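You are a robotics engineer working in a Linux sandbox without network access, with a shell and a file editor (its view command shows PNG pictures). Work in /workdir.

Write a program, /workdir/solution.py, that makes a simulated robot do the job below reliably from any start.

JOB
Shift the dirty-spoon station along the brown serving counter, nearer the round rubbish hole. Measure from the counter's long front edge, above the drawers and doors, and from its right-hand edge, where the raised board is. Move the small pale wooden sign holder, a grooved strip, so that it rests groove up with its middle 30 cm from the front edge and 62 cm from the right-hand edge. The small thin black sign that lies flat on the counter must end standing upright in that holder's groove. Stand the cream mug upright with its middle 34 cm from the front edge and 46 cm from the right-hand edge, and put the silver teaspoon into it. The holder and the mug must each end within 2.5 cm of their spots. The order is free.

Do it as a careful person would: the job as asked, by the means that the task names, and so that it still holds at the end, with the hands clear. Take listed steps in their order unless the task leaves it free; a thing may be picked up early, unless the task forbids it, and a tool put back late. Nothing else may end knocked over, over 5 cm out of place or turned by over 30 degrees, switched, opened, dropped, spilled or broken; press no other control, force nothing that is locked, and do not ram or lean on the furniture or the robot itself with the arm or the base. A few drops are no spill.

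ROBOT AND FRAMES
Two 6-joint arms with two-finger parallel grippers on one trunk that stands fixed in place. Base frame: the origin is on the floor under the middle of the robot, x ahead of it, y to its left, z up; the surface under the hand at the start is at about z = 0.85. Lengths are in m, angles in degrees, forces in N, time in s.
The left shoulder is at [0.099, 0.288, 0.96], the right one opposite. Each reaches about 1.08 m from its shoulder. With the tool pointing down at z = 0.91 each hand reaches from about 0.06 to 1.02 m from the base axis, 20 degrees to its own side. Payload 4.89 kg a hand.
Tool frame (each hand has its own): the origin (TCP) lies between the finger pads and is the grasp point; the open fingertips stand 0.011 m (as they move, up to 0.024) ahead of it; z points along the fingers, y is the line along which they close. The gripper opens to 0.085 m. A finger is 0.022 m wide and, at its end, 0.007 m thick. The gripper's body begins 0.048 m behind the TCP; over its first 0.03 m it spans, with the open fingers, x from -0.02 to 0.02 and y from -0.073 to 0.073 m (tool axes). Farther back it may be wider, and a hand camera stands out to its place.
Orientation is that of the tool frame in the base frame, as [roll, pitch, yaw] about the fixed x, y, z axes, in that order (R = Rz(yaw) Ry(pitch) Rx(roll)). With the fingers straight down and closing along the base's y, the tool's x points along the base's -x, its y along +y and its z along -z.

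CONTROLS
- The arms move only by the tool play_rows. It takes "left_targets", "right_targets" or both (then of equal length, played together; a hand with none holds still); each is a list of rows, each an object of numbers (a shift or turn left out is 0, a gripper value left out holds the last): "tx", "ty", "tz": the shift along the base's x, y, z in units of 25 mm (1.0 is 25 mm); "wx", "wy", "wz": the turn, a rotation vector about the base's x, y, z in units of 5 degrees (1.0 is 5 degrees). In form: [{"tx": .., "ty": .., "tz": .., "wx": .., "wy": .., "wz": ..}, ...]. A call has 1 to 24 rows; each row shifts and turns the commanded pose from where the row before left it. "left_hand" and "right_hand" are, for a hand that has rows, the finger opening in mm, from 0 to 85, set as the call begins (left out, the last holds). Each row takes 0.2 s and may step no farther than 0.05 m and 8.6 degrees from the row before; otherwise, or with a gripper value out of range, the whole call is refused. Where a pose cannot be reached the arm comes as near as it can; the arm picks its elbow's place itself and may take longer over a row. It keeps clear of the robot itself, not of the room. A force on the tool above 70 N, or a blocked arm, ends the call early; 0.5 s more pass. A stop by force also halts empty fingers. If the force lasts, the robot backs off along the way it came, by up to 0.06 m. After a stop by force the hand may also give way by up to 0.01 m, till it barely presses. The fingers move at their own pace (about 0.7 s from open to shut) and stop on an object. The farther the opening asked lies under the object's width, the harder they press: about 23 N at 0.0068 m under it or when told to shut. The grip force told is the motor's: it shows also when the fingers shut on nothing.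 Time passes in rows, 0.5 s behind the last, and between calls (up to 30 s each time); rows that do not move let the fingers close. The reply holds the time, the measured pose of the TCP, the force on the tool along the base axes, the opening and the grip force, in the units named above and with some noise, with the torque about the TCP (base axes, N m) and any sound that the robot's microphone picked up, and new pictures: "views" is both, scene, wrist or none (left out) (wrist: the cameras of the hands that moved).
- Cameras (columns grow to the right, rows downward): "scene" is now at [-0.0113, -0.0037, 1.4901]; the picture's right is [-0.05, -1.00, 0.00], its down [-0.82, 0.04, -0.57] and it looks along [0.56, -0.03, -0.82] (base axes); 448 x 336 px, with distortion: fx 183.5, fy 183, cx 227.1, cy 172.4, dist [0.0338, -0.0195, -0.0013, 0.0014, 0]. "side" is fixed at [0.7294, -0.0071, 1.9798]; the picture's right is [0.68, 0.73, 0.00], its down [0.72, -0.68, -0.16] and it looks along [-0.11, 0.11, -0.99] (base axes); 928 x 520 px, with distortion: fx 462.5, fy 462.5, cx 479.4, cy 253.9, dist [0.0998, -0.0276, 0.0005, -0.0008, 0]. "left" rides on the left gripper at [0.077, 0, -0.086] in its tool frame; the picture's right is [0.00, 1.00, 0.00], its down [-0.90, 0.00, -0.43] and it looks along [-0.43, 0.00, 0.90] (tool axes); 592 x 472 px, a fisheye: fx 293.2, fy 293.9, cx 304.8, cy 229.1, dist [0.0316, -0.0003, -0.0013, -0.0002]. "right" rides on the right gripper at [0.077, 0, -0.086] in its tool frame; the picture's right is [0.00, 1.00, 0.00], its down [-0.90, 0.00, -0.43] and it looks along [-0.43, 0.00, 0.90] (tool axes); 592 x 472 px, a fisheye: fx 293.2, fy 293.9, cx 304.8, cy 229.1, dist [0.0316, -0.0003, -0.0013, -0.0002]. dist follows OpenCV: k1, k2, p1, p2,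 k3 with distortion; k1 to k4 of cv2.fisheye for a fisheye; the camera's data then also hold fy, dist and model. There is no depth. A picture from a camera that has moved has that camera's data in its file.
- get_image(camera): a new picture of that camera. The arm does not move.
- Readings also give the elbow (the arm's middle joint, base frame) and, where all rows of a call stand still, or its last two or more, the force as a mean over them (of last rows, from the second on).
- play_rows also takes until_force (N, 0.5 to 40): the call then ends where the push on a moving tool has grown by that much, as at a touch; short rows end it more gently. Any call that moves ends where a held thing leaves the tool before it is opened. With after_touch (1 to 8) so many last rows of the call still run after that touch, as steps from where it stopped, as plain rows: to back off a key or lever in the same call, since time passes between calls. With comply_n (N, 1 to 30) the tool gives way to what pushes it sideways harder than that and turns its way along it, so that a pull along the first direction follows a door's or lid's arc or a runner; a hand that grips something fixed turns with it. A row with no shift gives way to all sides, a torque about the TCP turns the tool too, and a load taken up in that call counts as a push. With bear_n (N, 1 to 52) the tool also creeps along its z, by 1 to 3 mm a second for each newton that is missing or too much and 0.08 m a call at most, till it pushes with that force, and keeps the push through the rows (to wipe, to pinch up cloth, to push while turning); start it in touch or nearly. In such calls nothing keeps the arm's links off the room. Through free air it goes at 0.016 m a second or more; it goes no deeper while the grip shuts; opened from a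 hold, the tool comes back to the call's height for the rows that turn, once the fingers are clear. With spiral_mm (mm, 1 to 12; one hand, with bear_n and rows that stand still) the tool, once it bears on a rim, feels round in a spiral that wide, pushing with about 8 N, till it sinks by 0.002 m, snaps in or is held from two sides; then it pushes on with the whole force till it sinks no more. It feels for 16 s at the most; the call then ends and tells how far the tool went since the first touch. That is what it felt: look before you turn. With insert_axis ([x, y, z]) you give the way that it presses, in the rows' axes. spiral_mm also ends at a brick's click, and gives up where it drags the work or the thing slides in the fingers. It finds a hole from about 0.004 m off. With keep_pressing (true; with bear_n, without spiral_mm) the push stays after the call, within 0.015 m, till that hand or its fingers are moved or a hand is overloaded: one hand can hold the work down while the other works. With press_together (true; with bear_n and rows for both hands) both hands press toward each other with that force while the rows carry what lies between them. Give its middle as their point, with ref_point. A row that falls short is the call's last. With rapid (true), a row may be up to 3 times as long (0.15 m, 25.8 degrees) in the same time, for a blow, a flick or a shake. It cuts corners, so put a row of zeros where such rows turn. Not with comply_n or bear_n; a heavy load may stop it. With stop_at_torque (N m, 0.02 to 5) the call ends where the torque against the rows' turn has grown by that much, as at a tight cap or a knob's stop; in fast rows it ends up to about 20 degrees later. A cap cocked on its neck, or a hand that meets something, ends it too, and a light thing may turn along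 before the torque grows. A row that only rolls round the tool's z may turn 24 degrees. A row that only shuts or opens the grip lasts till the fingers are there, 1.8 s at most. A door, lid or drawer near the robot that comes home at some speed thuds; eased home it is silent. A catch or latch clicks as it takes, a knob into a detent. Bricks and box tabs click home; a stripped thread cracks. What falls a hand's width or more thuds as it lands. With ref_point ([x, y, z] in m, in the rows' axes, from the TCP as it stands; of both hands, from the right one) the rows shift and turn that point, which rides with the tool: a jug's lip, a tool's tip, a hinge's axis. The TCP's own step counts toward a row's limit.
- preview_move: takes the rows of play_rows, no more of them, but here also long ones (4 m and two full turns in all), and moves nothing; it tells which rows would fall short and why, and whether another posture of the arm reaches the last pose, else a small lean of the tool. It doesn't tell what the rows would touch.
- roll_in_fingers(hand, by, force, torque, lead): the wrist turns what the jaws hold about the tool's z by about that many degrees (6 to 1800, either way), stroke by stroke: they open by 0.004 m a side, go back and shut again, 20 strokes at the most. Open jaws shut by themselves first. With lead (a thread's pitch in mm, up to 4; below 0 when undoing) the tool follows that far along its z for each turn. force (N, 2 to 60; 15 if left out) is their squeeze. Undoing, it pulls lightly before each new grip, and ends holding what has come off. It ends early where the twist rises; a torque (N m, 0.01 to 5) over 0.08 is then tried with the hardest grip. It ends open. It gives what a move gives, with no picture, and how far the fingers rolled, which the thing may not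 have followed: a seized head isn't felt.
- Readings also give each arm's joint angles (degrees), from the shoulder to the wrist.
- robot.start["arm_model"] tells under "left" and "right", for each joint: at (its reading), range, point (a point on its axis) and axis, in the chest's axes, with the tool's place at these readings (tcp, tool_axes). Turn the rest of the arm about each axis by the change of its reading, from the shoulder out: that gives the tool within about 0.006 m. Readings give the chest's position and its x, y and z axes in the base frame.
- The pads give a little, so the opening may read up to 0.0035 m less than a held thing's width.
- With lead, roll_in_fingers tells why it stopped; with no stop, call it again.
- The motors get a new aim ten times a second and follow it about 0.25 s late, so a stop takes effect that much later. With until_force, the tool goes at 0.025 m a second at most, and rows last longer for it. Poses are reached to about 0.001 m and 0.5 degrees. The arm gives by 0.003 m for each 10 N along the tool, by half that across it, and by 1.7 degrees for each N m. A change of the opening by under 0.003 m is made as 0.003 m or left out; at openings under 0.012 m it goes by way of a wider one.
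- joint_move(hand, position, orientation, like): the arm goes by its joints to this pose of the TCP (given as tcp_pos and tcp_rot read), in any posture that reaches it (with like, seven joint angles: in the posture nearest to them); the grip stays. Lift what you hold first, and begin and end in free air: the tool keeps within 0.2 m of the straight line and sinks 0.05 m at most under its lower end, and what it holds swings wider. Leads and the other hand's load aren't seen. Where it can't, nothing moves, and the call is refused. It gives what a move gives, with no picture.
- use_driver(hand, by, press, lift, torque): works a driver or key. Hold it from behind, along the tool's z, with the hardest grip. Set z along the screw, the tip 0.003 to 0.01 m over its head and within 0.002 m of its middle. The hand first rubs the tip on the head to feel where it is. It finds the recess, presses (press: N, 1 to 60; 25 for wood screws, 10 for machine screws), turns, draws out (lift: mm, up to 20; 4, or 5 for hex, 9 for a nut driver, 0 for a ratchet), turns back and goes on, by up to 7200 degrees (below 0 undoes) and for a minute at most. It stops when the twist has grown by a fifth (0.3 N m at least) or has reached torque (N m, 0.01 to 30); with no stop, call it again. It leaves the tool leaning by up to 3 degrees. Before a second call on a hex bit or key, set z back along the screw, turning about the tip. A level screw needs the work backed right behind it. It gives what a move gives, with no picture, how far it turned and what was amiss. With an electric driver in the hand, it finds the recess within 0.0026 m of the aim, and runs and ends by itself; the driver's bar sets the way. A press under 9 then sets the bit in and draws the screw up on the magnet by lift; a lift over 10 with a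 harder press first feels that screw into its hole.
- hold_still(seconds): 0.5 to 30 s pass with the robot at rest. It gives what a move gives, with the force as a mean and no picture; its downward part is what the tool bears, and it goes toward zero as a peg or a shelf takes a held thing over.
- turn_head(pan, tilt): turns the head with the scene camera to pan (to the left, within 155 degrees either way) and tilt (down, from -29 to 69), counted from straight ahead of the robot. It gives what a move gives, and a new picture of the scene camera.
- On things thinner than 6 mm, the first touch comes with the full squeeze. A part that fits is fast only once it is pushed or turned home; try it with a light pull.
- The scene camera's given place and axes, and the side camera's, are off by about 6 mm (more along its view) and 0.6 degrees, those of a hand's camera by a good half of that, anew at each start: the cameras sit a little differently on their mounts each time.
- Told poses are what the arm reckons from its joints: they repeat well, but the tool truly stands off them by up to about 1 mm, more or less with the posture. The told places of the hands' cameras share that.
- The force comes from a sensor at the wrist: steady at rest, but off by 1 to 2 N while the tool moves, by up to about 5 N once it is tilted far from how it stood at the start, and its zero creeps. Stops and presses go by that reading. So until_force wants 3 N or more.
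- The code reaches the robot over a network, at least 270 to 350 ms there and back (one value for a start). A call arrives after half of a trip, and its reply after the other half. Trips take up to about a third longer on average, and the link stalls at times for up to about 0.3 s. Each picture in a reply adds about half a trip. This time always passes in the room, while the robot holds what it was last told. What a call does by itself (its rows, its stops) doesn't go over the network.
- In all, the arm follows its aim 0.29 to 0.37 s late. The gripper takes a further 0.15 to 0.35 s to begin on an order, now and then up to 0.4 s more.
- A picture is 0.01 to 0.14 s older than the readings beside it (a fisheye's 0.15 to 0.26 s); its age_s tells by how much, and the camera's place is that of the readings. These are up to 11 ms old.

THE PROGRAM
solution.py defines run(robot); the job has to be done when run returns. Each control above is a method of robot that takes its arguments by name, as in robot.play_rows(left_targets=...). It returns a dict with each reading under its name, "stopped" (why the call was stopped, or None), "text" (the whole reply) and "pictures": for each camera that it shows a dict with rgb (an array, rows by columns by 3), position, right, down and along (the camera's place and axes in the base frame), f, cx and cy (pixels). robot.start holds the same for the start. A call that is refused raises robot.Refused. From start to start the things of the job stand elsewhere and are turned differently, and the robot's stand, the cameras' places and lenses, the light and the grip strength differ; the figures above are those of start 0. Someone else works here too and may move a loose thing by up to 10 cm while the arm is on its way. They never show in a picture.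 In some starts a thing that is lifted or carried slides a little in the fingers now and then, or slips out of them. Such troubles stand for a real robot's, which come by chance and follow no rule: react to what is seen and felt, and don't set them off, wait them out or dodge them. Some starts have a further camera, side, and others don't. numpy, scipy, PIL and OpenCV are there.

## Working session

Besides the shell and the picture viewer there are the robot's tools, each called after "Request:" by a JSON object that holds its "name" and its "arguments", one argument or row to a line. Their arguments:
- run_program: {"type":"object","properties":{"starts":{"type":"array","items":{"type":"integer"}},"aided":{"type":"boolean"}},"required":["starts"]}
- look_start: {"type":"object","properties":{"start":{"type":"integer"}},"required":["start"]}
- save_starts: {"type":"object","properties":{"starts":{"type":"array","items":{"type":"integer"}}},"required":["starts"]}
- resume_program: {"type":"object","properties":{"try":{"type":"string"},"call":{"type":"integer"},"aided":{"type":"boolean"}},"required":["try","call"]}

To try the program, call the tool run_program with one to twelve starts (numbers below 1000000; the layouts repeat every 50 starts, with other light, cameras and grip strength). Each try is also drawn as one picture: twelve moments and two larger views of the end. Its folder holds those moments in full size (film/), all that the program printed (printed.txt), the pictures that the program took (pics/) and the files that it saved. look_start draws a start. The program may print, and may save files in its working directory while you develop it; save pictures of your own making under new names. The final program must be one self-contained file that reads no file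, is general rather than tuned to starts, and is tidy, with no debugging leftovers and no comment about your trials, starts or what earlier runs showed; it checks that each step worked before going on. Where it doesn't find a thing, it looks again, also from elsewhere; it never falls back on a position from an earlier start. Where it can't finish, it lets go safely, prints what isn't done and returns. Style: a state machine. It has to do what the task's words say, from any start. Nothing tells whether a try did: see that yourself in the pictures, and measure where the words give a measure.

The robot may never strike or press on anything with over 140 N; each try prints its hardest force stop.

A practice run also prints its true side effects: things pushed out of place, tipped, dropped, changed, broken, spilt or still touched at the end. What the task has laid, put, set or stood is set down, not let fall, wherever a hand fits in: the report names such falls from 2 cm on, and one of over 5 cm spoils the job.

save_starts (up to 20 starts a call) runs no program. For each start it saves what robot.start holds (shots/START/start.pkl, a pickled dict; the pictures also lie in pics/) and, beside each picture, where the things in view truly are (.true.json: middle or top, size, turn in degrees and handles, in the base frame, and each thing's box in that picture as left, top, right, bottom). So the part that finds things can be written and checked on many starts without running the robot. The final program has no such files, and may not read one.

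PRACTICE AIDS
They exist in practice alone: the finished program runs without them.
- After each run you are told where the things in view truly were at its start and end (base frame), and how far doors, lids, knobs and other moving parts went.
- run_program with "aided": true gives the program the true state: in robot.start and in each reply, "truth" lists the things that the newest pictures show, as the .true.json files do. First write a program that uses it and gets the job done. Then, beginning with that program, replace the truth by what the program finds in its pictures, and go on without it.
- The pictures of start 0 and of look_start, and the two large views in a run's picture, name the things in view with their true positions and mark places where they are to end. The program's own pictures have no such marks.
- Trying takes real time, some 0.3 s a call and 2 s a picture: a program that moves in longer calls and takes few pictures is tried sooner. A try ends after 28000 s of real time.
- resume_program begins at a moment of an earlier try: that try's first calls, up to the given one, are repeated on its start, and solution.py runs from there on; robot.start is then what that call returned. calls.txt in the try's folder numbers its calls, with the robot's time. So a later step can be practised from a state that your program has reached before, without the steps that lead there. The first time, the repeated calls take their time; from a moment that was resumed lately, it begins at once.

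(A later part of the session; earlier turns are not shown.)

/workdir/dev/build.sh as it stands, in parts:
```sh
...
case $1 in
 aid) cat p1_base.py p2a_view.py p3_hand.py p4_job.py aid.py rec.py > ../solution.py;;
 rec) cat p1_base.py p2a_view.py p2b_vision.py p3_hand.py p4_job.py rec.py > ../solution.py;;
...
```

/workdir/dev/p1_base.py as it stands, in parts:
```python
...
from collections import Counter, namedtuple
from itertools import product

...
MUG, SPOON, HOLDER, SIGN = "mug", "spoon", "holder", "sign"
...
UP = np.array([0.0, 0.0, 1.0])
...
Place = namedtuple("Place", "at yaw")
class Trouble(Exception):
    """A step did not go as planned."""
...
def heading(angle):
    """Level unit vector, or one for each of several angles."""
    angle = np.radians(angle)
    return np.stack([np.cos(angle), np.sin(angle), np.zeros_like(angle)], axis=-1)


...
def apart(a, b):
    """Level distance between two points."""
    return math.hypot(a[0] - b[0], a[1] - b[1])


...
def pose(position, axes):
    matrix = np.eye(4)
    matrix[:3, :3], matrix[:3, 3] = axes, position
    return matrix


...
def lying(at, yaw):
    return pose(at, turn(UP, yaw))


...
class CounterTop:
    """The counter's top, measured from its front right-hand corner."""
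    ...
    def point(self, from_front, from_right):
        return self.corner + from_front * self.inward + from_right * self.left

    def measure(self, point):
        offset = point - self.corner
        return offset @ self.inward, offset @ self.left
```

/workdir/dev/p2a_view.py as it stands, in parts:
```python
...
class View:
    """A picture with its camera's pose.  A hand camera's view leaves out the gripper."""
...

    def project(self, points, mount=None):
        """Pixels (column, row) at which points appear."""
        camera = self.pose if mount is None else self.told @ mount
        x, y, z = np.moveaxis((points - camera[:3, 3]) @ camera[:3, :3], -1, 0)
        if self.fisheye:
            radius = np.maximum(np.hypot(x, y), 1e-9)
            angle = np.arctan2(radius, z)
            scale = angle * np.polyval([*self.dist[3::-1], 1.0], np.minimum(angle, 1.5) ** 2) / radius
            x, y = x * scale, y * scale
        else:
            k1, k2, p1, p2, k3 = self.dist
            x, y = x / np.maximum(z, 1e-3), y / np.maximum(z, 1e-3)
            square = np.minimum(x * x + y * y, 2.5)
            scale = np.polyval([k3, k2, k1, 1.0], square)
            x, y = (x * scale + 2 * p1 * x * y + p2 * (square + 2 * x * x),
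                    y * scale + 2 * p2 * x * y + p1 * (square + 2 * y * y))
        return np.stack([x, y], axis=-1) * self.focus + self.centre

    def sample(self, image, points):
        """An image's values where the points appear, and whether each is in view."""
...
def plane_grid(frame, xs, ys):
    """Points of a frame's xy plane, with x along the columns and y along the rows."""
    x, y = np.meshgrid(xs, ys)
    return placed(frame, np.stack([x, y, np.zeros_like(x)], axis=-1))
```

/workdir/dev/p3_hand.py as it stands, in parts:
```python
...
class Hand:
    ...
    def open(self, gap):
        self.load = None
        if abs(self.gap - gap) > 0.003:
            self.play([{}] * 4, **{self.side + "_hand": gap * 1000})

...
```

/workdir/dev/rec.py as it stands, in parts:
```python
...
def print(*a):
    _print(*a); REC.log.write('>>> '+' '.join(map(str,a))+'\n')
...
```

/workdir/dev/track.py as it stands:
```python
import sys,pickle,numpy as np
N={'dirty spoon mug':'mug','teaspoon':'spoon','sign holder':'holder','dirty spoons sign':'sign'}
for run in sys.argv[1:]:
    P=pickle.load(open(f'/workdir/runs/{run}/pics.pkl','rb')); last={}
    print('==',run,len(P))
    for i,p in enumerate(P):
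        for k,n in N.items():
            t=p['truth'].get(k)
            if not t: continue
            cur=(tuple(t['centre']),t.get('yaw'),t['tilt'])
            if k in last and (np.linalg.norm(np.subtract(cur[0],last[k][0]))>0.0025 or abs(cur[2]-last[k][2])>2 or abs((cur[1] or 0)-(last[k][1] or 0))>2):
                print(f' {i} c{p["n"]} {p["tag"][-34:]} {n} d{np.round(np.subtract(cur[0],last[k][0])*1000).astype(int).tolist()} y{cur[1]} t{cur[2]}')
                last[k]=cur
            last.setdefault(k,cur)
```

```bash
cd /workdir; python3 dev/track.py 011_start61 011_start55; f(){ cut -c1-230 $1 | sed -n "/^$2 /,/^$3 /p" | sed 's/ q\[.*//' ; }; f runs/011_start61/log.txt 29 41 | sed 's/holder\[.*mug\[/mug[/; s/teaspoon.*//'; grep -n 'slide_sign\|take_sign\|stand_sign' runs/011_start61/log.txt | grep -v get_image | cut -c1-150 | sed 's/ q\[.*//'
```

```text
== 011_start61 45
 14 c34 move_mug.carry.shift.move.peek mug d[4, -10, 26] y3.0 t4
 15 c36 move_mug.carry.carry_low.move.peek mug d[280, -341, 0] y13.0 t3
 16 c37 move_mug.carry.carry_low.move.peek mug d[72, -32, 0] y15.0 t3
 17 c38 move_mug.carry.feel.peek mug d[-2, 0, -25] y15.0 t3
 18 c43 check_mug.locate.look_at mug d[0, 2, -1] y14.0 t0
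 24 c67 put_spoon spoon d[266, -41, 149] y-173.0 t35
 25 c70 put_spoon.confirm spoon d[7, 3, -83] y-174.0 t65
 26 c75 check_mug.locate.look_at spoon d[11, 6, -8] y-161.0 t63
 31 c97 check_holder.locate.look_at holder d[286, -299, 0] y-45.0 t0
 37 c118 slide_sign sign d[119, -247, 0] y-45.0 t90
 39 c132 stand_sign.sight_groove sign d[239, 124, 63] y-45.0 t0
 41 c156 check_mug.locate.look_at sign d[23, 24, -18] y-45.0 t0
== 011_start55 57
 12 c30 move_mug.carry.approach.confirm mug d[-5, -87, 0] y-3.0 t0
 17 c44 move_mug.carry.shift.move.peek mug d[5, -10, 26] y4.0 t3
 18 c46 move_mug.carry.carry_low.move.peek mug d[337, -280, 0] y20.0 t3
 19 c47 move_mug.carry.carry_low.move.peek mug d[18, -6, 0] y21.0 t3
 20 c48 move_mug.carry.feel.peek mug d[2, 1, -25] y21.0 t3
 21 c53 check_mug.locate.look_at mug d[-1, 2, -1] y20.0 t0
 27 c80 check_mug.locate.look_at spoon d[20, -2, 0] y142.0 t0
 34 c107 put_spoon spoon d[238, 32, 149] y-171.0 t35
 35 c110 put_spoon.confirm spoon d[6, 1, -82] y-170.0 t65
 36 c115 check_mug.locate.look_at spoon d[9, 11, -10] y-153.0 t61
 41 c137 check_holder.locate.look_at holder d[287, -299, 0] y-45.0 t0
 47 c158 slide_sign sign d[120, -247, 0] y-45.0 t90
 49 c172 stand_sign.sight_groove sign d[238, 124, 62] y-45.0 t0
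 51 c183 stand_sign.sight_groove sign d[0, 2, -5] y-45.0 t1
 52 c187 stand_sign.sight_groove sign d[-2, 0, -6] y-45.0 t2
 53 c197 check_mug.locate.look_at sign d[24, 22, -6] y-45.0 t2
29 45.1 move_mug.carry.approach.travel.move r n8  pos[0.5964, 0.2524, 0.9778] F[-0.4, -0.1, -0.5] gap0.036
30 move_mug.carry.approach.confirm get_image
      pic 12 right mug[0.592, 0.211, 0.894] y-3.0 t0 
31 49.2 move_mug.carry.approach.feel r n12 {'until_force': 4.0} pos[0.5967, 0.2525, 0.9335] F[-0.6, 0.5, -0.1] gap0.036
32 move_mug.carry.confirm get_image
      pic 13 right mug[0.592, 0.211, 0.894] y-3.0 t0 
33 52.8 move_mug.carry.take r n6 {'right_hand': 0} pos[0.5954, 0.2521, 0.9357] F[-2.0, -0.3, 4.6] gap0.0072
34 54.8 move_mug.carry.shift.move r n5  pos[0.5962, 0.2527, 0.9612] F[-0.2, 0.1, -3.5] gap0.0072
      pic 14 right mug[0.596, 0.201, 0.92] y3.0 t4 
36 61.8 move_mug.carry.carry_low.move r n24  pos[0.8659, -0.0893, 0.9616] F[-0.3, 0.3, -3.7] gap0.0072
      pic 15 right mug[0.876, -0.14, 0.92] y13.0 t3 
37 64.3 move_mug.carry.carry_low.move r n4  pos[0.9364, -0.1215, 0.961] F[-0.3, -0.5, -4.5] gap0.0072
      pic 16 right mug[0.948, -0.172, 0.92] y15.0 t3 
38 69.0 move_mug.carry.feel r n20 {'until_force': 4.0} pos[0.935, -0.1212, 0.936] F[-0.4, -0.3, -2.0] gap0.0072
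      pic 17 right mug[0.946, -0.172, 0.895] y15.0 t3 
39 71.9 move_mug.carry.open r n4 {'right_hand': 36.0} pos[0.9351, -0.1211, 0.936] F[0.0, 0.1, -0.4] gap0.0356
40 73.8 move_mug.carry.shift.move r n4  pos[0.9349, -0.121, 0.9852] F[-0.2, 0.5, -0.9] gap0.0356
42 76.1 check_mug.locate.look_at.travel.move r n4  pos[0.9218, -0.168, 1.0363] F[-0.2, 0.1, -1.3] gap0.0356
43 check_mug.locate.look_at get_image
      pic 18 right mug[0.946, -0.17, 0.894] y14.0 t0 
45 78.9 check_spoon.look_at.travel.move r n3  pos[0.9096, -0.1849, 1.0392] F[0.1, 0.6, -0.3] gap0.0356
46 check_spoon.look_at get_image
      pic 19 right mug[0.946, -0.17, 0.894] y14.0 t0 
48 82.2 check_spoon.look_at.travel.move r n6  pos[0.9048, -0.1701, 1.0383] F[0.1, -0.1, -0.7] gap0.0356
49 check_spoon.look_at get_image
      pic 20 right mug[0.946, -0.17, 0.894] y14.0 t0 
51 85.6 take_spoon.locate.look_at.travel.move r n7  pos[0.7205, -0.1196, 1.0318] F[-0.1, -0.3, -0.3] gap0.0356
52 take_spoon.locate.look_at get_image
      pic 21 right mug[0.946, -0.17, 0.894] y14.0 t0 
53 88.4 take_spoon.approach.open r n4 {'right_hand': 30.0} pos[0.7204, -0.1196, 1.0313] F[-0.4, -0.5, -0.4] gap0.0296
55 91.5 take_spoon.approach.travel.move r n8  pos[0.7104, -0.1022, 0.8962] F[0.0, 0.1, 0.1] gap0.0296
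56 take_spoon.approach.confirm get_image
      pic 22 right mug[0.946, -0.17, 0.894] y14.0 t0 
57 94.0 take_spoon.approach.feel r n5 {'until_force': 4.0} pos[0.7095, -0.1022, 0.8766] F[-0.3, -0.3, 0.3] gap0.0296
58 96.0 take_spoon.feel r n5 {'until_force': 4.0} pos[0.7094, -0.1021, 0.8735] F[-0.1, 0.4, 1.3] gap0.0296
59 97.3 take_spoon.shift.move r n1  pos[0.7094, -0.1021, 0.8736] F[-0.1, 0.2, 0.8] gap0.0296
60 take_spoon.confirm get_image
      pic 23 right mug[0.946, -0.17, 0.894] y14.0 t0 
61 100.5 take_spoon.take r n6 {'right_hand': 0} pos[0.7096, -0.1021, 0.8741] F[-0.4, 0.1, 0.6] gap0.0092
62 102.1 take_spoon.shift.move r n3  pos[0.7098, -0.1023, 0.9018] F[-0.4, 0.1, -0.6] gap0.0092
64 105.2 put_spoon.carry_low.move r n8  pos[0.7971, -0.189, 0.9015] F[-0.3, -0.2, -0.3] gap0.0092
65 107.1 put_spoon.move r n4  pos[0.7968, -0.1891, 0.9839] F[-0.6, 0.1, -0.6] gap0.0092
66 109.8 put_spoon.move r n8  pos[0.9689, -0.1671, 1.0408] F[-1.4, 0.4, -2.2] gap0.0092
67 put_spoon get_image
      pic 24 right mug[0.946, -0.17, 0.894] y14.0 t0 
68 112.5 put_spoon.move r n5  pos[0.9548, -0.168, 1.0597] F[-1.2, 0.7, -4.5] gap0.0092
69 117.5 put_spoon.feel r n20 {'until_force': 3.5} pos[0.9546, -0.1678, 0.9629] F[-1.3, 1.0, -4.2] gap0.0092
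70 put_spoon.confirm get_image
      pic 25 right mug[0.946, -0.17, 0.894] y14.0 t0 
71 120.2 put_spoon.open r n4 {'right_hand': 26.0} pos[0.9551, -0.168, 0.9632] F[-1.5, 0.8, -3.7] gap0.0256
72 122.4 put_spoon.shift.move r n5  pos[0.9198, -0.1724, 1.0131] F[-1.7, 1.7, -4.4] gap0.0256
74 125.7 check_mug.locate.look_at.travel.move r n9  pos[0.9279, -0.1757, 1.0357] F[0.1, 0.2, 0.0] gap0.0256
75 check_mug.locate.look_at get_image
      pic 26 right mug[0.946, -0.17, 0.894] y14.0 t0 
77 128.4 check_spoon.look_at.travel.move r n3  pos[0.9099, -0.1849, 1.0396] F[0.0, 0.1, -0.6] gap0.0256
78 check_spoon.look_at get_image
      pic 27 right mug[0.946, -0.17, 0.894] y14.0 t0 
80 133.9 check_holder.locate.look_at.travel.move r n17  pos[0.5392, 0.2489, 1.0301] F[0.3, -0.8, 0.1] gap0.0256
81 check_holder.locate.look_at get_image
      pic 28 right mug[0.946, -0.17, 0.894] y14.0 t0 
82 136.7 move_holder.carry.approach.open r n4 {'right_hand': 48.0} pos[0.5395, 0.2487, 1.0302] F[0.2, -0.7, 0.0] gap0.0476
84 140.3 move_holder.carry.approach.travel.move r n11  pos[0.5119, 0.2207, 0.9117] F[0.0, -0.3, 0.6] gap0.0476
85 move_holder.carry.approach.confirm get_image
      pic 29 right mug[0.946, -0.17, 0.894] y14.0 t0 
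86 144.0 move_holder.carry.approach.feel r n9 {'until_force': 4.0} pos[0.5121, 0.2209, 0.8768] F[-0.1, 0.0, 0.4] gap0.0476
87 move_holder.carry.confirm get_image
      pic 30 right mug[0.946, -0.17, 0.894] y14.0 t0 
88 147.2 move_holder.carry.take r n6 {'right_hand': 0} pos[0.512, 0.2209, 0.8769] F[-0.2, 0.0, 0.3] gap0.024
89 149.3 move_holder.carry.shift.move r n5  pos[0.512, 0.221, 0.9045] F[-0.2, -0.3, -0.9] gap0.024
91 155.3 move_holder.carry.carry_low.move r n22  pos[0.7986, -0.0781, 0.905] F[0.4, -0.1, 0.3] gap0.024
92 159.7 move_holder.carry.feel r n21 {'until_force': 4.0} pos[0.7986, -0.0781, 0.8767] F[-0.2, 0.4, 1.3] gap0.024
93 162.2 move_holder.carry.open r n4 {'right_hand': 48.0} pos[0.7986, -0.0781, 0.8767] F[0.1, 0.3, 0.6] gap0.048
94 164.0 move_holder.carry.shift.move r n4  pos[0.7982, -0.0782, 0.9268] F[0.1, -0.3, 0.5] gap0.048
96 169.4 check_holder.locate.look_at.travel.move r n19  pos[0.8367, -0.0667, 1.0309] F[-0.1, -0.3, -0.6] gap0.048
97 check_holder.locate.look_at get_image
      pic 31 right mug[0.946, -0.17, 0.894] y14.0 t0 
99 173.0 check_sign.look_at.travel.move r n7  pos[0.7736, -0.1028, 1.0228] F[0.9, 0.6, -0.8] gap0.048
100 check_sign.look_at get_image
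      pic 32 right mug[0.946, -0.17, 0.894] y14.0 t0 
102 177.2 slide_sign.locate.look_at.travel.move r n11  pos[0.4482, 0.0455, 1.031] F[-0.1, -0.2, 0.4] gap0.048
103 slide_sign.locate.look_at get_image
      pic 33 right mug[0.946, -0.17, 0.894] y14.0 t0 
104 slide_sign get_image
      pic 34 right mug[0.946, -0.17, 0.894] y14.0 t0 
105 181.0 slide_sign.slide.approach.open r n4 {'right_hand': 85.0} pos[0.4482, 0.0454, 1.031] F[0.0, -0.1, 0.3] gap0.0852
107 186.0 slide_sign.slide.approach.travel.move r n18  pos[0.4182, 0.0226, 0.8791] F[0.6, 0.4, 0.5] gap0.0852
108 slide_sign.slide.approach.confirm get_image
      pic 35 right mug[0.946, -0.17, 0.894] y14.0 t0 
109 188.2 slide_sign.slide.approach.feel r n3 {'until_force': 4.0} pos[0.4183, 0.0219, 0.8672] F[0.4, -0.1, 0.9] gap0.0852
110 190.3 slide_sign.slide.feel r n6 {'until_force': 4.0} pos[0.4186, 0.022, 0.8607] F[0.0, 0.2, 0.7] gap0.0852
111 slide_sign.slide.confirm get_image
      pic 36 right mug[0.946, -0.17, 0.894] y14.0 t0 
112 192.2 slide_sign.slide.shift.move r n1  pos[0.4184, 0.0218, 0.8617] F[0.2, -0.1, -0.2] gap0.0852
113 194.9 slide_sign.slide.take r n6 {'right_hand': 0} pos[0.4186, 0.0219, 0.8638] F[0.7, 0.3, 3.6] gap0.078
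114 200.8 slide_sign.slide.move r n24  pos[0.5651, -0.1639, 0.864] F[-1.1, 0.5, 3.2] gap0.078
115 203.2 slide_sign.slide.move r n7  pos[0.5379, -0.2252, 0.8634] F[0.7, 0.1, 3.1] gap0.078
116 205.5 slide_sign.slide.open r n4 {'right_hand': 85.0} pos[0.5379, -0.2251, 0.8625] F[0.1, -0.3, -0.4] gap0.0852
117 207.5 slide_sign.slide.move r n5  pos[0.5375, -0.2252, 0.973] F[0.2, 0.7, 0.5] gap0.0852
118 slide_sign get_image
      pic 37 right mug[0.946, -0.17, 0.894] y14.0 t0 
119 210.6 take_sign.open r n4 {'right_hand': 40.0} pos[0.5376, -0.2251, 0.9731] F[0.4, 0.8, 0.3] gap0.0396
121 216.8 take_sign.travel.move r n24  pos[0.4965, -0.2668, 0.9438] F[0.3, 0.6, -2.8] gap0.0396
122 218.1 take_sign.travel.move r n1  pos[0.4958, -0.2669, 0.9145] F[-0.2, 1.0, -3.1] gap0.0396
123 219.9 take_sign.move r n4  pos[0.4966, -0.2655, 0.8607] F[0.4, 0.8, -2.2] gap0.0396
124 take_sign.confirm get_image
      pic 38 right mug[0.946, -0.17, 0.894] y14.0 t0 
125 223.3 take_sign.feel r n8 {'until_force': 6.0} pos[0.5188, -0.2431, 0.8606] F[-0.1, 0.5, -2.5] gap0.0396
126 226.3 take_sign.feel r n10 {'until_force': 6.0} pos[0.5237, -0.2383, 0.8948] F[0.2, 0.6, -3.1] gap0.0396
127 229.2 take_sign.take r n6 {'right_hand': 0} pos[0.5237, -0.2383, 0.8953] F[0.1, 0.7, -0.7] gap0.0028
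128 231.7 take_sign.move r n7  pos[0.5594, -0.2029, 0.9105] F[-0.6, 0.1, -3.3] gap0.0028
129 235.0 take_sign.move r n11  pos[0.6174, -0.1451, 0.9532] F[-0.3, 0.1, -0.3] gap0.0028
131 238.4 stand_sign.sight_groove.carry_low.move r n10  pos[0.7755, -0.1007, 0.9533] F[0.1, -0.1, -0.1] gap0.0028
132 stand_sign.sight_groove get_image
      pic 39 right mug[0.946, -0.17, 0.894] y14.0 t0 
133 243.5 stand_sign.feel r n24 {'until_force': 4.0} pos[0.7713, -0.0964, 0.9319] F[-0.6, -0.5, 0.8] gap0.0028
134 245.2 stand_sign.shift.move r n3  pos[0.771, -0.0966, 0.9576] F[-0.1, 0.3, -0.6] gap0.0028
135 246.5 stand_sign.sight_groove.move r n1  pos[0.7752, -0.1002, 0.9557] F[0.1, -0.1, 0.2] gap0.0028
136 stand_sign.sight_groove get_image
      pic 40 right mug[0.946, -0.17, 0.894] y14.0 t0 
137 249.0 stand_sign.move r n4  pos[0.7935, -0.0732, 0.9573] F[-0.1, -1.0, -0.1] gap0.0028
138 250.7 stand_sign.move r n3  pos[0.7933, -0.0734, 0.9527] F[0.0, -0.6, 0.5] gap0.0028
139 251.9 stand_sign.move r n1  pos[0.7932, -0.0732, 0.9538] F[-0.3, -0.9, -0.5] gap0.0028
140 254.4 stand_sign.feel r n19 {'until_force': 4.0} pos[0.7932, -0.0734, 0.9495] F[-0.1, -0.3, 1.3] gap0.0028
141 255.8 stand_sign.shift.move r n2  pos[0.7934, -0.0729, 0.9584] F[-0.2, -0.3, -0.5] gap0.0028
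142 257.0 stand_sign.move r n1  pos[0.7925, -0.0738, 0.9583] F[-0.3, -0.2, -0.4] gap0.0028
143 258.6 stand_sign.move r n3  pos[0.7925, -0.0731, 0.9522] F[0.1, 0.1, -0.1] gap0.0028
144 259.9 stand_sign.move r n1  pos[0.7923, -0.0732, 0.9538] F[0.1, 0.0, -0.1] gap0.0028
145 262.5 stand_sign.feel r n19 {'until_force': 4.0} pos[0.7927, -0.0733, 0.95] F[-0.3, -0.5, 0.7] gap0.0028
146 263.9 stand_sign.shift.move r n2  pos[0.7927, -0.0734, 0.9583] F[-0.4, -0.3, -0.7] gap0.0028
147 265.1 stand_sign.move r n1  pos[0.7937, -0.0735, 0.9582] F[-0.3, 0.1, -0.6] gap0.0028
148 266.8 stand_sign.move r n3  pos[0.7936, -0.0726, 0.9532] F[-0.4, 0.0, 0.1] gap0.0028
149 268.0 stand_sign.move r n1  pos[0.7939, -0.0724, 0.9525] F[-0.7, 0.4, -0.3] gap0.0028
150 272.4 stand_sign.feel r n18 {'until_force': 4.0} pos[0.7939, -0.0728, 0.9387] F[-0.1, -0.2, 1.5] gap0.0028
151 275.5 stand_sign.feel r n10 {'until_force': 4.0} pos[0.7985, -0.0773, 0.9354] F[-0.3, 0.4, 1.7] gap0.0028
152 277.8 stand_sign.open r n4 {'right_hand': 24.0} pos[0.7984, -0.0772, 0.9345] F[-0.5, 0.5, 0.8] gap0.024
153 279.8 stand_sign.shift.move r n5  pos[0.7984, -0.0772, 0.9795] F[-0.3, 0.0, -0.5] gap0.024
155 283.2 check_mug.locate.look_at.travel.move r n9  pos[0.9272, -0.1755, 1.0364] F[-0.6, 0.6, 0.1] gap0.024
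156 check_mug.locate.look_at get_image
      pic 41 right mug[0.946, -0.17, 0.894] y14.0 t0 
158 286.1 check_spoon.look_at.travel.move r n3  pos[0.9106, -0.1842, 1.0385] F[-0.7, 0.5, -0.1] gap0.024
159 check_spoon.look_at get_image
      pic 42 right mug[0.946, -0.17, 0.894] y14.0 t0 
161 289.4 check_holder.locate.look_at.travel.move r n6  pos[0.8349, -0.0669, 1.0313] F[0.3, -0.3, 0.1] gap0.024
162 check_holder.locate.look_at get_image
      pic 43 right mug[0.946, -0.17, 0.894] y14.0 t0 
164 293.0 check_sign.look_at.travel.move r n7  pos[0.774, -0.1034, 1.0227] F[0.6, 0.3, -0.6] gap0.024
165 check_sign.look_at get_image
      pic 44 right mug[0.946, -0.17, 0.894] y14.0 t0 
166 294.9 finish.move r n1  pos[0.7742, -0.1033, 1.0527] F[0.7, 0.4, -1.1] gap0.024
>>> Done: the mug and the holder are on their spots, with the spoon and the sign in them.
>>> counter [ 1.0251 -0.728   0.85  ] 45.0 1.12
110:102 177.2 slide_sign.locate.look_at.travel.move r n11  pos[0.4482, 0.0455, 1.031] F[-0.1, -0.2, 0.4] gap0.048
115:105 181.0 slide_sign.slide.approach.open r n4 {'right_hand': 85.0} pos[0.4482, 0.0454, 1.031] F[0.0, -0.1, 0.3] gap0.0852
116:107 186.0 slide_sign.slide.approach.travel.move r n18  pos[0.4182, 0.0226, 0.8791] F[0.6, 0.4, 0.5] gap0.0852
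119:109 188.2 slide_sign.slide.approach.feel r n3 {'until_force': 4.0} pos[0.4183, 0.0219, 0.8672] F[0.4, -0.1, 0.9] gap0.0852
120:110 190.3 slide_sign.slide.feel r n6 {'until_force': 4.0} pos[0.4186, 0.022, 0.8607] F[0.0, 0.2, 0.7] gap0.0852
123:112 192.2 slide_sign.slide.shift.move r n1  pos[0.4184, 0.0218, 0.8617] F[0.2, -0.1, -0.2] gap0.0852
124:113 194.9 slide_sign.slide.take r n6 {'right_hand': 0} pos[0.4186, 0.0219, 0.8638] F[0.7, 0.3, 3.6] gap0.078
125:114 200.8 slide_sign.slide.move r n24  pos[0.5651, -0.1639, 0.864] F[-1.1, 0.5, 3.2] gap0.078
126:115 203.2 slide_sign.slide.move r n7  pos[0.5379, -0.2252, 0.8634] F[0.7, 0.1, 3.1] gap0.078
127:116 205.5 slide_sign.slide.open r n4 {'right_hand': 85.0} pos[0.5379, -0.2251, 0.8625] F[0.1, -0.3, -0.4] gap0.0852
128:117 207.5 slide_sign.slide.move r n5  pos[0.5375, -0.2252, 0.973] F[0.2, 0.7, 0.5] gap0.0852
131:119 210.6 take_sign.open r n4 {'right_hand': 40.0} pos[0.5376, -0.2251, 0.9731] F[0.4, 0.8, 0.3] gap0.0396
132:121 216.8 take_sign.travel.move r n24  pos[0.4965, -0.2668, 0.9438] F[0.3, 0.6, -2.8] gap0.0396
133:122 218.1 take_sign.travel.move r n1  pos[0.4958, -0.2669, 0.9145] F[-0.2, 1.0, -3.1] gap0.0396
134:123 219.9 take_sign.move r n4  pos[0.4966, -0.2655, 0.8607] F[0.4, 0.8, -2.2] gap0.0396
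137:125 223.3 take_sign.feel r n8 {'until_force': 6.0} pos[0.5188, -0.2431, 0.8606] F[-0.1, 0.5, -2.5] gap0.0396
138:126 226.3 take_sign.feel r n10 {'until_force': 6.0} pos[0.5237, -0.2383, 0.8948] F[0.2, 0.6, -3.1] gap0.0396
139:127 229.2 take_sign.take r n6 {'right_hand': 0} pos[0.5237, -0.2383, 0.8953] F[0.1, 0.7, -0.7] gap0.0028
140:128 231.7 take_sign.move r n7  pos[0.5594, -0.2029, 0.9105] F[-0.6, 0.1, -3.3] gap0.0028
141:129 235.0 take_sign.move r n11  pos[0.6174, -0.1451, 0.9532] F[-0.3, 0.1, -0.3] gap0.0028
142:131 238.4 stand_sign.sight_groove.carry_low.move r n10  pos[0.7755, -0.1007, 0.9533] F[0.1, -0.1, -0.1] gap0.0028
145:133 243.5 stand_sign.feel r n24 {'until_force': 4.0} pos[0.7713, -0.0964, 0.9319] F[-0.6, -0.5, 0.8] gap0.0028
146:134 245.2 stand_sign.shift.move r n3  pos[0.771, -0.0966, 0.9576] F[-0.1, 0.3, -0.6] gap0.0028
147:135 246.5 stand_sign.sight_groove.move r n1  pos[0.7752, -0.1002, 0.9557] F[0.1, -0.1, 0.2] gap0.0028
150:137 249.0 stand_sign.move r n4  pos[0.7935, -0.0732, 0.9573] F[-0.1, -1.0, -0.1] gap0.0028
151:138 250.7 stand_sign.move r n3  pos[0.7933, -0.0734, 0.9527] F[0.0, -0.6, 0.5] gap0.0028
152:139 251.9 stand_sign.move r n1  pos[0.7932, -0.0732, 0.9538] F[-0.3, -0.9, -0.5] gap0.0028
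153:140 254.4 stand_sign.feel r n19 {'until_force': 4.0} pos[0.7932, -0.0734, 0.9495] F[-0.1, -0.3, 1.3] gap0.0028
154:141 255.8 stand_sign.shift.move r n2  pos[0.7934, -0.0729, 0.9584] F[-0.2, -0.3, -0.5] gap0.0028
155:142 257.0 stand_sign.move r n1  pos[0.7925, -0.0738, 0.9583] F[-0.3, -0.2, -0.4] gap0.0028
156:143 258.6 stand_sign.move r n3  pos[0.7925, -0.0731, 0.9522] F[0.1, 0.1, -0.1] gap0.0028
157:144 259.9 stand_sign.move r n1  pos[0.7923, -0.0732, 0.9538] F[0.1, 0.0, -0.1] gap0.0028
158:145 262.5 stand_sign.feel r n19 {'until_force': 4.0} pos[0.7927, -0.0733, 0.95] F[-0.3, -0.5, 0.7] gap0.0028
159:146 263.9 stand_sign.shift.move r n2  pos[0.7927, -0.0734, 0.9583] F[-0.4, -0.3, -0.7] gap0.0028
160:147 265.1 stand_sign.move r n1  pos[0.7937, -0.0735, 0.9582] F[-0.3, 0.1, -0.6] gap0.0028
161:148 266.8 stand_sign.move r n3  pos[0.7936, -0.0726, 0.9532] F[-0.4, 0.0, 0.1] gap0.0028
162:149 268.0 stand_sign.move r n1  pos[0.7939, -0.0724, 0.9525] F[-0.7, 0.4, -0.3] gap0.0028
163:150 272.4 stand_sign.feel r n18 {'until_force': 4.0} pos[0.7939, -0.0728, 0.9387] F[-0.1, -0.2, 1.5] gap0.0028
164:151 275.5 stand_sign.feel r n10 {'until_force': 4.0} pos[0.7985, -0.0773, 0.9354] F[-0.3, 0.4, 1.7] gap0.0028
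165:152 277.8 stand_sign.open r n4 {'right_hand': 24.0} pos[0.7984, -0.0772, 0.9345] F[-0.5, 0.5, 0.8] gap0.024
166:153 279.8 stand_sign.shift.move r n5  pos[0.7984, -0.0772, 0.9795] F[-0.3, 0.0, -0.5] gap0.024
```

```bash
cd /workdir; python3 mont.py v/r.png 6 0.5 $(for s in $(seq 0 29); do ls shots/$s/pics/*right.png; done); python3 mont.py v/s.png 6 0.66 $(for s in $(seq 0 29); do ls shots/$s/pics/*scene.png; done); ls v/r.png v/v 2>/dev/null; cat mont.py
```

```text
v/r.png
import sys,cv2,numpy as np
def mont(files,out,cols=2,scale=1.0,crop=None):
    ims=[cv2.imread(f) if isinstance(f,str) else f for f in files]
    if crop: ims=[i[crop[1]:crop[3],crop[0]:crop[2]] for i in ims]
    ims=[cv2.resize(i,None,fx=scale,fy=scale,interpolation=cv2.INTER_CUBIC if scale>1 else cv2.INTER_AREA) for i in ims]
    h=max(i.shape[0] for i in ims);w=max(i.shape[1] for i in ims)
    rows=(len(ims)+cols-1)//cols
    M=np.zeros((rows*h,cols*w,3),np.uint8)
    for k,i in enumerate(ims):
        M[k//cols*h:k//cols*h+i.shape[0],k%cols*w:k%cols*w+i.shape[1]]=i
    cv2.imwrite(out,M)
if __name__=='__main__':
    mont(sys.argv[4:],sys.argv[1],int(sys.argv[2]),float(sys.argv[3]))
```

View /workdir/v/r.png

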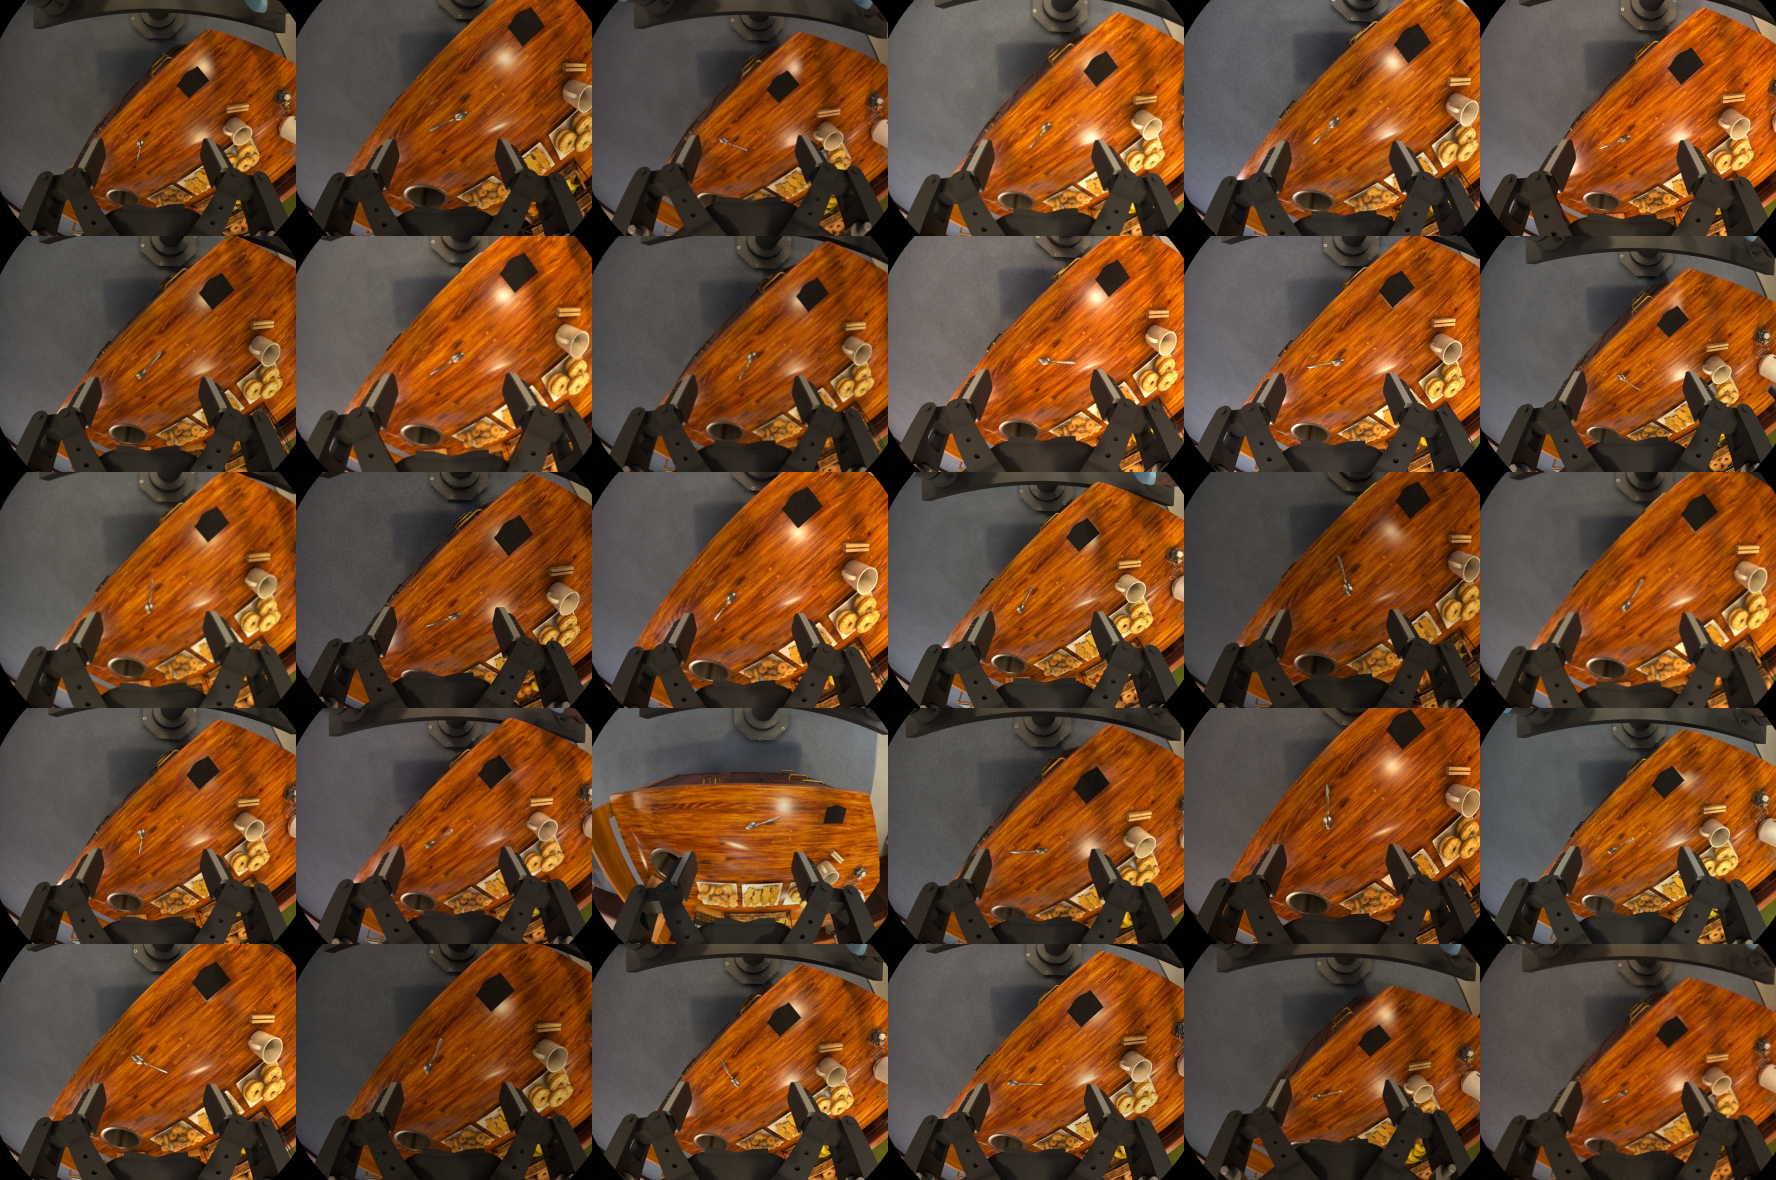

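View /workdir/v/s.png

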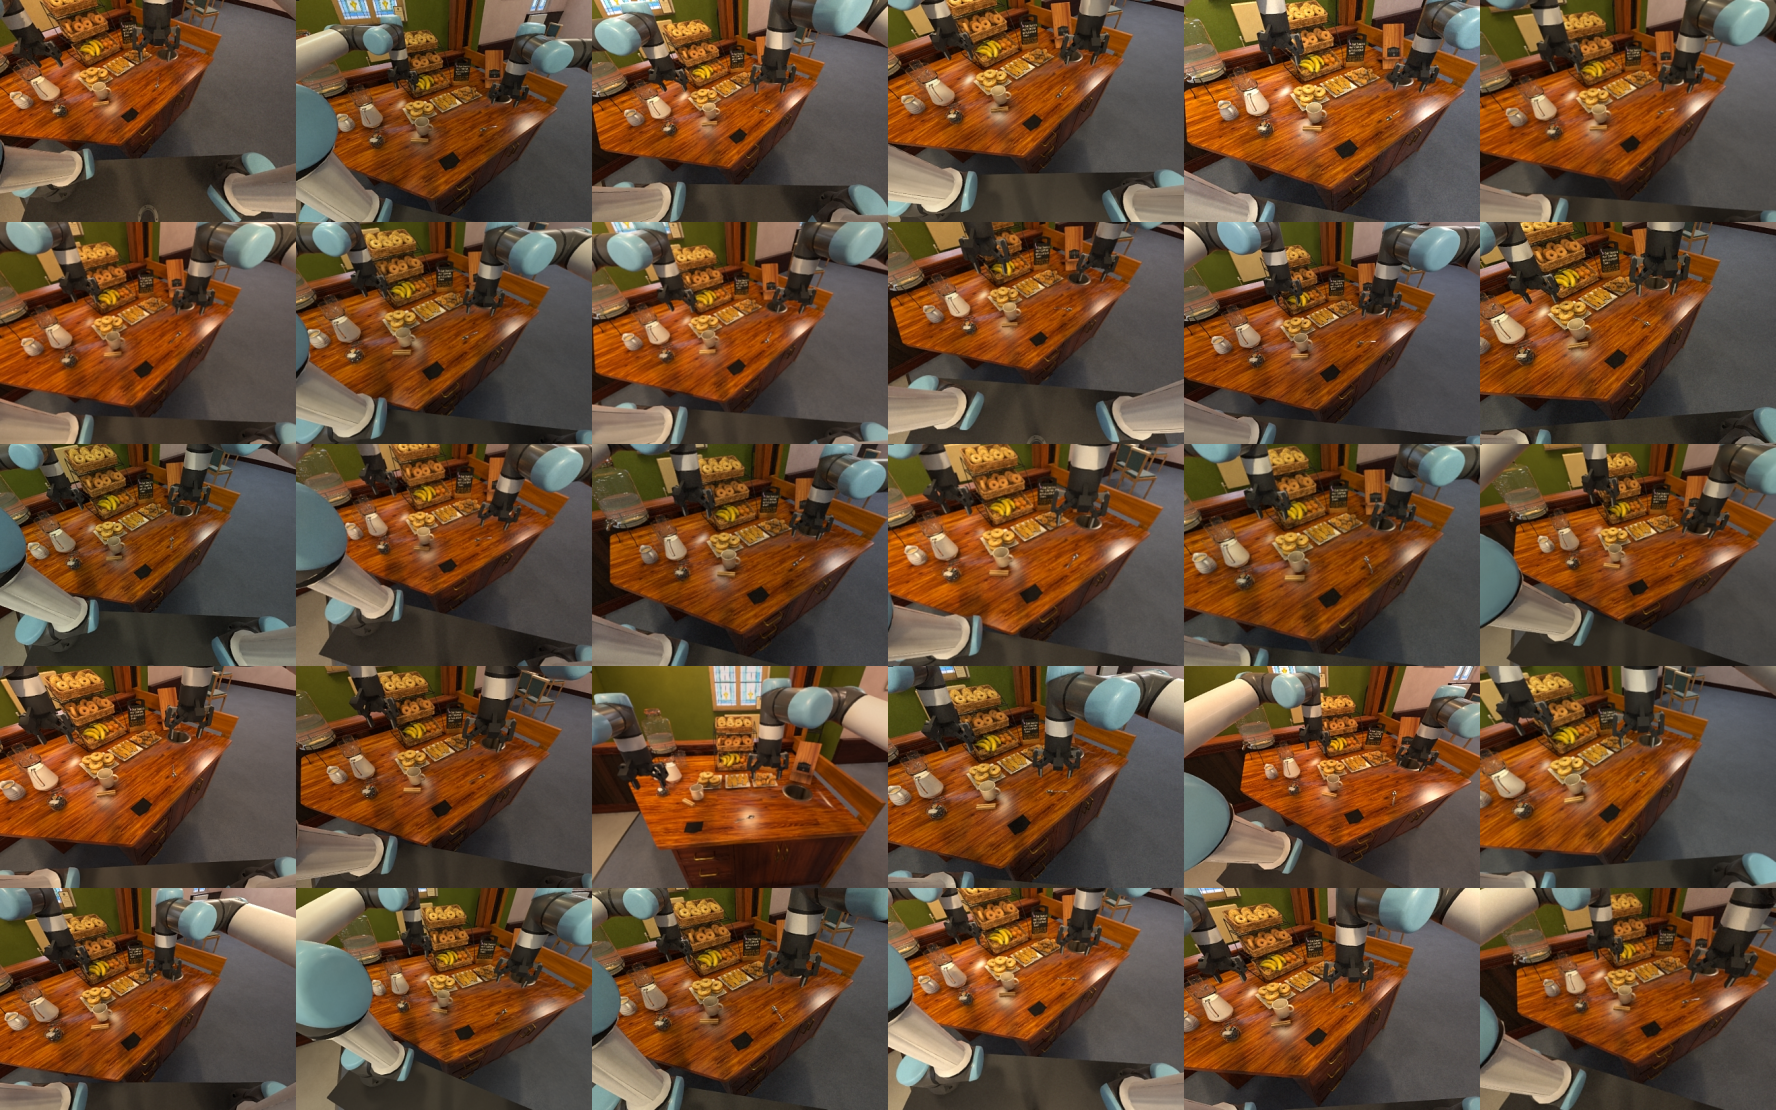

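```bash
cd /workdir/dev; cat > p2b_counter.py <<'E'
def woodness(rgb):
    """Near 1 on the counter's orange wood; near 0 on whatever is grey, pale or dark."""
    red, blue = rgb[..., 0], rgb[..., 2]
    return np.clip((red - blue) / (red + 25.0) / 0.4 - 0.5, 0.0, 1.0)


def measure_mount(views, patch):
    """Correction of a camera's told pose, and the counter's height, that make views of the grain agree."""
    span = np.arange(-0.16, 0.16, 0.001)
    grid = plane_grid(lying(patch, 0.0), span, span)
    grains, usable = [], []
    for view in views:
        rgb, visible = view.sample(view.rgb, grid)
        shade = np.log(rgb[..., 0] + rgb[..., 1] + 20.0)
        grain = cv2.GaussianBlur(shade, (0, 0), 1.0) - cv2.GaussianBlur(shade, (0, 0), 6.0)
        grain /= np.sqrt(cv2.GaussianBlur(grain * grain, (0, 0), 10.0) + 1e-4)
        grains.append(np.clip(128 + 45 * grain, 0, 255).astype(np.uint8))
        wood = visible & (cv2.GaussianBlur(woodness(rgb), (0, 0), 1.5) > 0.6)
        usable.append(cv2.erode(wood.astype(np.uint8), np.ones((27, 27), np.uint8)))
    matches = []
    for a, b in combinations(range(len(views)), 2):
        here = cv2.goodFeaturesToTrack(grains[a], 120, 0.05, 10, mask=usable[a] & usable[b], blockSize=15)
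        if here is None:
            continue
        there = cv2.calcOpticalFlowPyrLK(grains[a], grains[b], here, None, winSize=(29, 29), maxLevel=2)[0]
        again = cv2.calcOpticalFlowPyrLK(grains[b], grains[a], there, None, winSize=(29, 29), maxLevel=2)[0]
        good = np.linalg.norm(again - here, axis=-1) < 0.3
        matches.append([(views[i], grid[0, 0] + np.pad(0.001 * cells[good], ((0, 0), (0, 1))))
                        for i, cells in ((a, here), (b, there))])
    if sum(len(match[0][1]) for match in matches) < 40:
        raise Trouble("too little of the wood's grain is seen to measure the camera")

    def unpack(values):
        return pose(0.004 * values[:3], cv2.Rodrigues(0.007 * values[3:6])[0]), patch[2] + 0.01 * values[6]

    def misfit(values):
        mount, top = unpack(values)
        spots = [[view.recast(points, mount, top) for view, points in match] for match in matches]
        return np.concatenate([(first - second)[:, :2].ravel() / 0.0005 for first, second in spots] + [values])

    values = least_squares(misfit, np.zeros(7), loss="soft_l1").x
    values = least_squares(misfit, values, loss="cauchy").x
    if np.median(np.abs(misfit(values))) > 1.5:
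        raise Trouble("the views of the wood's grain do not agree")
    return unpack(values)
E
python3 - <<'E'
s=open('p1_base.py').read()
s=s.replace("from itertools import product","from itertools import combinations, product")
open('p1_base.py','w').write(s)
s=open('p2a_view.py').read()
a=s.index('    def project(self'); b=s.index('        if self.fisheye:')
s=s[:a]+'''    def recast(self, points, mount, level):
        """Where the lines of sight to points would meet a level, were the camera mounted otherwise."""
        camera = self.told @ mount
        rays = (points - self.position) @ self.pose[:3, :3] @ camera[:3, :3].T
        return camera[:3, 3] + rays * ((level - camera[2, 3]) / rays[:, 2:])

    def project(self, points):
        """Pixels (column, row) at which points appear."""
        x, y, z = np.moveaxis((points - self.position) @ self.pose[:3, :3], -1, 0)
'''+s[b:]
open('p2a_view.py','w').write(s)
E
cat > vt.py <<'E'
# test harness
import sys,pickle,glob,os,json,time
src=''.join(open('/workdir/dev/'+f).read() for f in ['p1_base.py','p2a_view.py','p2b_counter.py','p2c_things.py'] if os.path.exists('/workdir/dev/'+f))
exec(compile(src,'vision','exec'))
NAMES={MUG:'dirty spoon mug',SPOON:'teaspoon',HOLDER:'sign holder',SIGN:'dirty spoons sign'}
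def load(run):
    P=pickle.load(open(f'/workdir/runs/{run}/pics.pkl','rb'))
    for p in P:
        if 'png' in p: p['rgb']=cv2.imdecode(p['png'],1)
    return P
def mkview(p,mount=None): return View(p,mount,p.get('tool'),p.get('gap'))
def true_frame(tr):
    t=tr['middle counter top']; u=heading(t['yaw']+90); v=heading(t['yaw']+180)
    return CounterTop(np.array(t['top'])-0.34*u-0.64*v,t['yaw']+90,1.12)
def calib(P,cam='right'):
    ps=[p for p in P if 'measure_camera' in p['tag'] and p['cam']==cam][:4]
    c=true_frame(P[0]['truth']); sh=np.array([0.06,-0.42 if cam=='right' else 0.42,0])
    patch=c.point(0.17,np.clip(c.measure(sh)[1],0.5,0.8))
    return measure_mount([mkview(p) for p in ps],patch)
RUNS=[os.path.basename(os.path.dirname(f)) for f in sorted(glob.glob('/workdir/runs/*/pics.pkl')) if int(os.path.basename(os.path.dirname(f))[:3])>=9]
def save(name,ims,cols,sc=1):
    ims=[np.clip(i,0,255).astype(np.uint8) for i in ims]; ims=[cv2.cvtColor(i,cv2.COLOR_GRAY2RGB) if i.ndim==2 else i for i in ims]
    h=max(i.shape[0] for i in ims); w=max(i.shape[1] for i in ims); M=np.zeros((h*-(-len(ims)//cols),w*cols,3),np.uint8)
    for k,i in enumerate(ims): M[k//cols*h:k//cols*h+i.shape[0],k%cols*w:k%cols*w+i.shape[1]]=i
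    if sc!=1: M=cv2.resize(M,None,fx=sc,fy=sc,interpolation=cv2.INTER_CUBIC if sc>1 else cv2.INTER_AREA)
    cv2.imwrite('/workdir/v/'+name+'.png',M[...,::-1])
E
cat > t1.py <<'E'
from vt import *
for r in RUNS:
    P=load(r); t=time.time(); m,top=calib(P)
    print(r,(m[:3,3]*1000).round(2),Rotation.from_matrix(m[:3,:3]).as_rotvec(degrees=True).round(3),round(top,4),round(time.time()-t,2))
E
python3 t1.py
```

```text
009_start2 [-2.79  1.47 -4.26] [-0.107 -0.439  0.262] 0.8492 0.17
010_start0 [-0.63 -0.16 -1.98] [-0.19  -0.087  0.211] 0.8489 0.08
010_start20 [-0.54 -5.32 -1.98] [-0.085  0.191 -0.221] 0.85 0.09
010_start28 [-1.68  0.94 -8.45] [-0.113  0.381 -0.025] 0.8491 0.08
010_start53 [-2.38 -0.22 -0.88] [-0.407  0.418 -0.499] 0.8497 0.09
010_start55 [-1.78  0.55 -0.89] [0.075 0.185 0.238] 0.8488 0.08
010_start61 [ 4.88 -1.88 -4.73] [ 0.229 -0.071  0.238] 0.8497 0.11
011_start55 [-1.65  1.49 -1.69] [0.17  0.179 0.191] 0.8496 0.09
011_start61 [ 4.82 -2.08 -4.33] [ 0.213 -0.067  0.268] 0.8495 0.1
```

```bash
cd /workdir/dev; cat > t2.py <<'E'
from vt import *
def tplace(p,thing):
    t=p['truth'][NAMES[thing]]; return Place(np.array([*t['centre'][:2],0.85]),t['yaw']+{MUG:-90,SIGN:-90}.get(thing,0))
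if __name__=='__main__':
    ims=[]
    for r in ['009_start2','010_start20','010_start28','010_start53','010_start55','011_start61']:
        P=load(r); m,top=calib(P)
        for thing,tag,h in((MUG,'check_mug.locate',0.088),(SPOON,'take_spoon.locate',0.004),(HOLDER,'check_holder.locate',0.018),(SIGN,'slide_sign.locate',0.003)):
            ps=[p for p in P if p['tag'].startswith(tag) and apart(mkview(p).position,tplace(p,thing).at)<0.1]
            p=ps[min(len(ps)-1,1 if r=='010_start55' and thing==SPOON else 0)]
            pl=tplace(p,thing); v=mkview(p,m); g=np.arange(-0.08,0.08,0.0005)
            im,ok=v.sample(v.rgb,plane_grid(lying(pl.at+h*UP,pl.yaw),g,g)); im=im.copy()
            im[::20,::20]=(0,255,255); im[160,::4]=(0,255,0); im[::4,160]=(0,255,0)
            ims.append(im)
    ims=[ims[4*j+i] for i in range(4) for j in range(6)]
    save('c',ims,6)
    print(P[0]['truth'][NAMES[MUG]],P[0]['truth'][NAMES[SPOON]])
E
python3 t2.py
```

```text
{'name': 'dirty spoon mug', 'centre': [0.592, 0.211, 0.894], 'size': [0.087, 0.114, 0.088], 'yaw': -3.0, 'tilt': 0, 'foot_top_z': [0.85, 0.938], 'handles': [[0.59, 0.158, 0.902]]} {'name': 'teaspoon', 'centre': [0.683, -0.129, 0.855], 'size': [0.13, 0.027, 0.01], 'yaw': -135.0, 'tilt': 0, 'foot_top_z': [0.85, 0.86]}
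```

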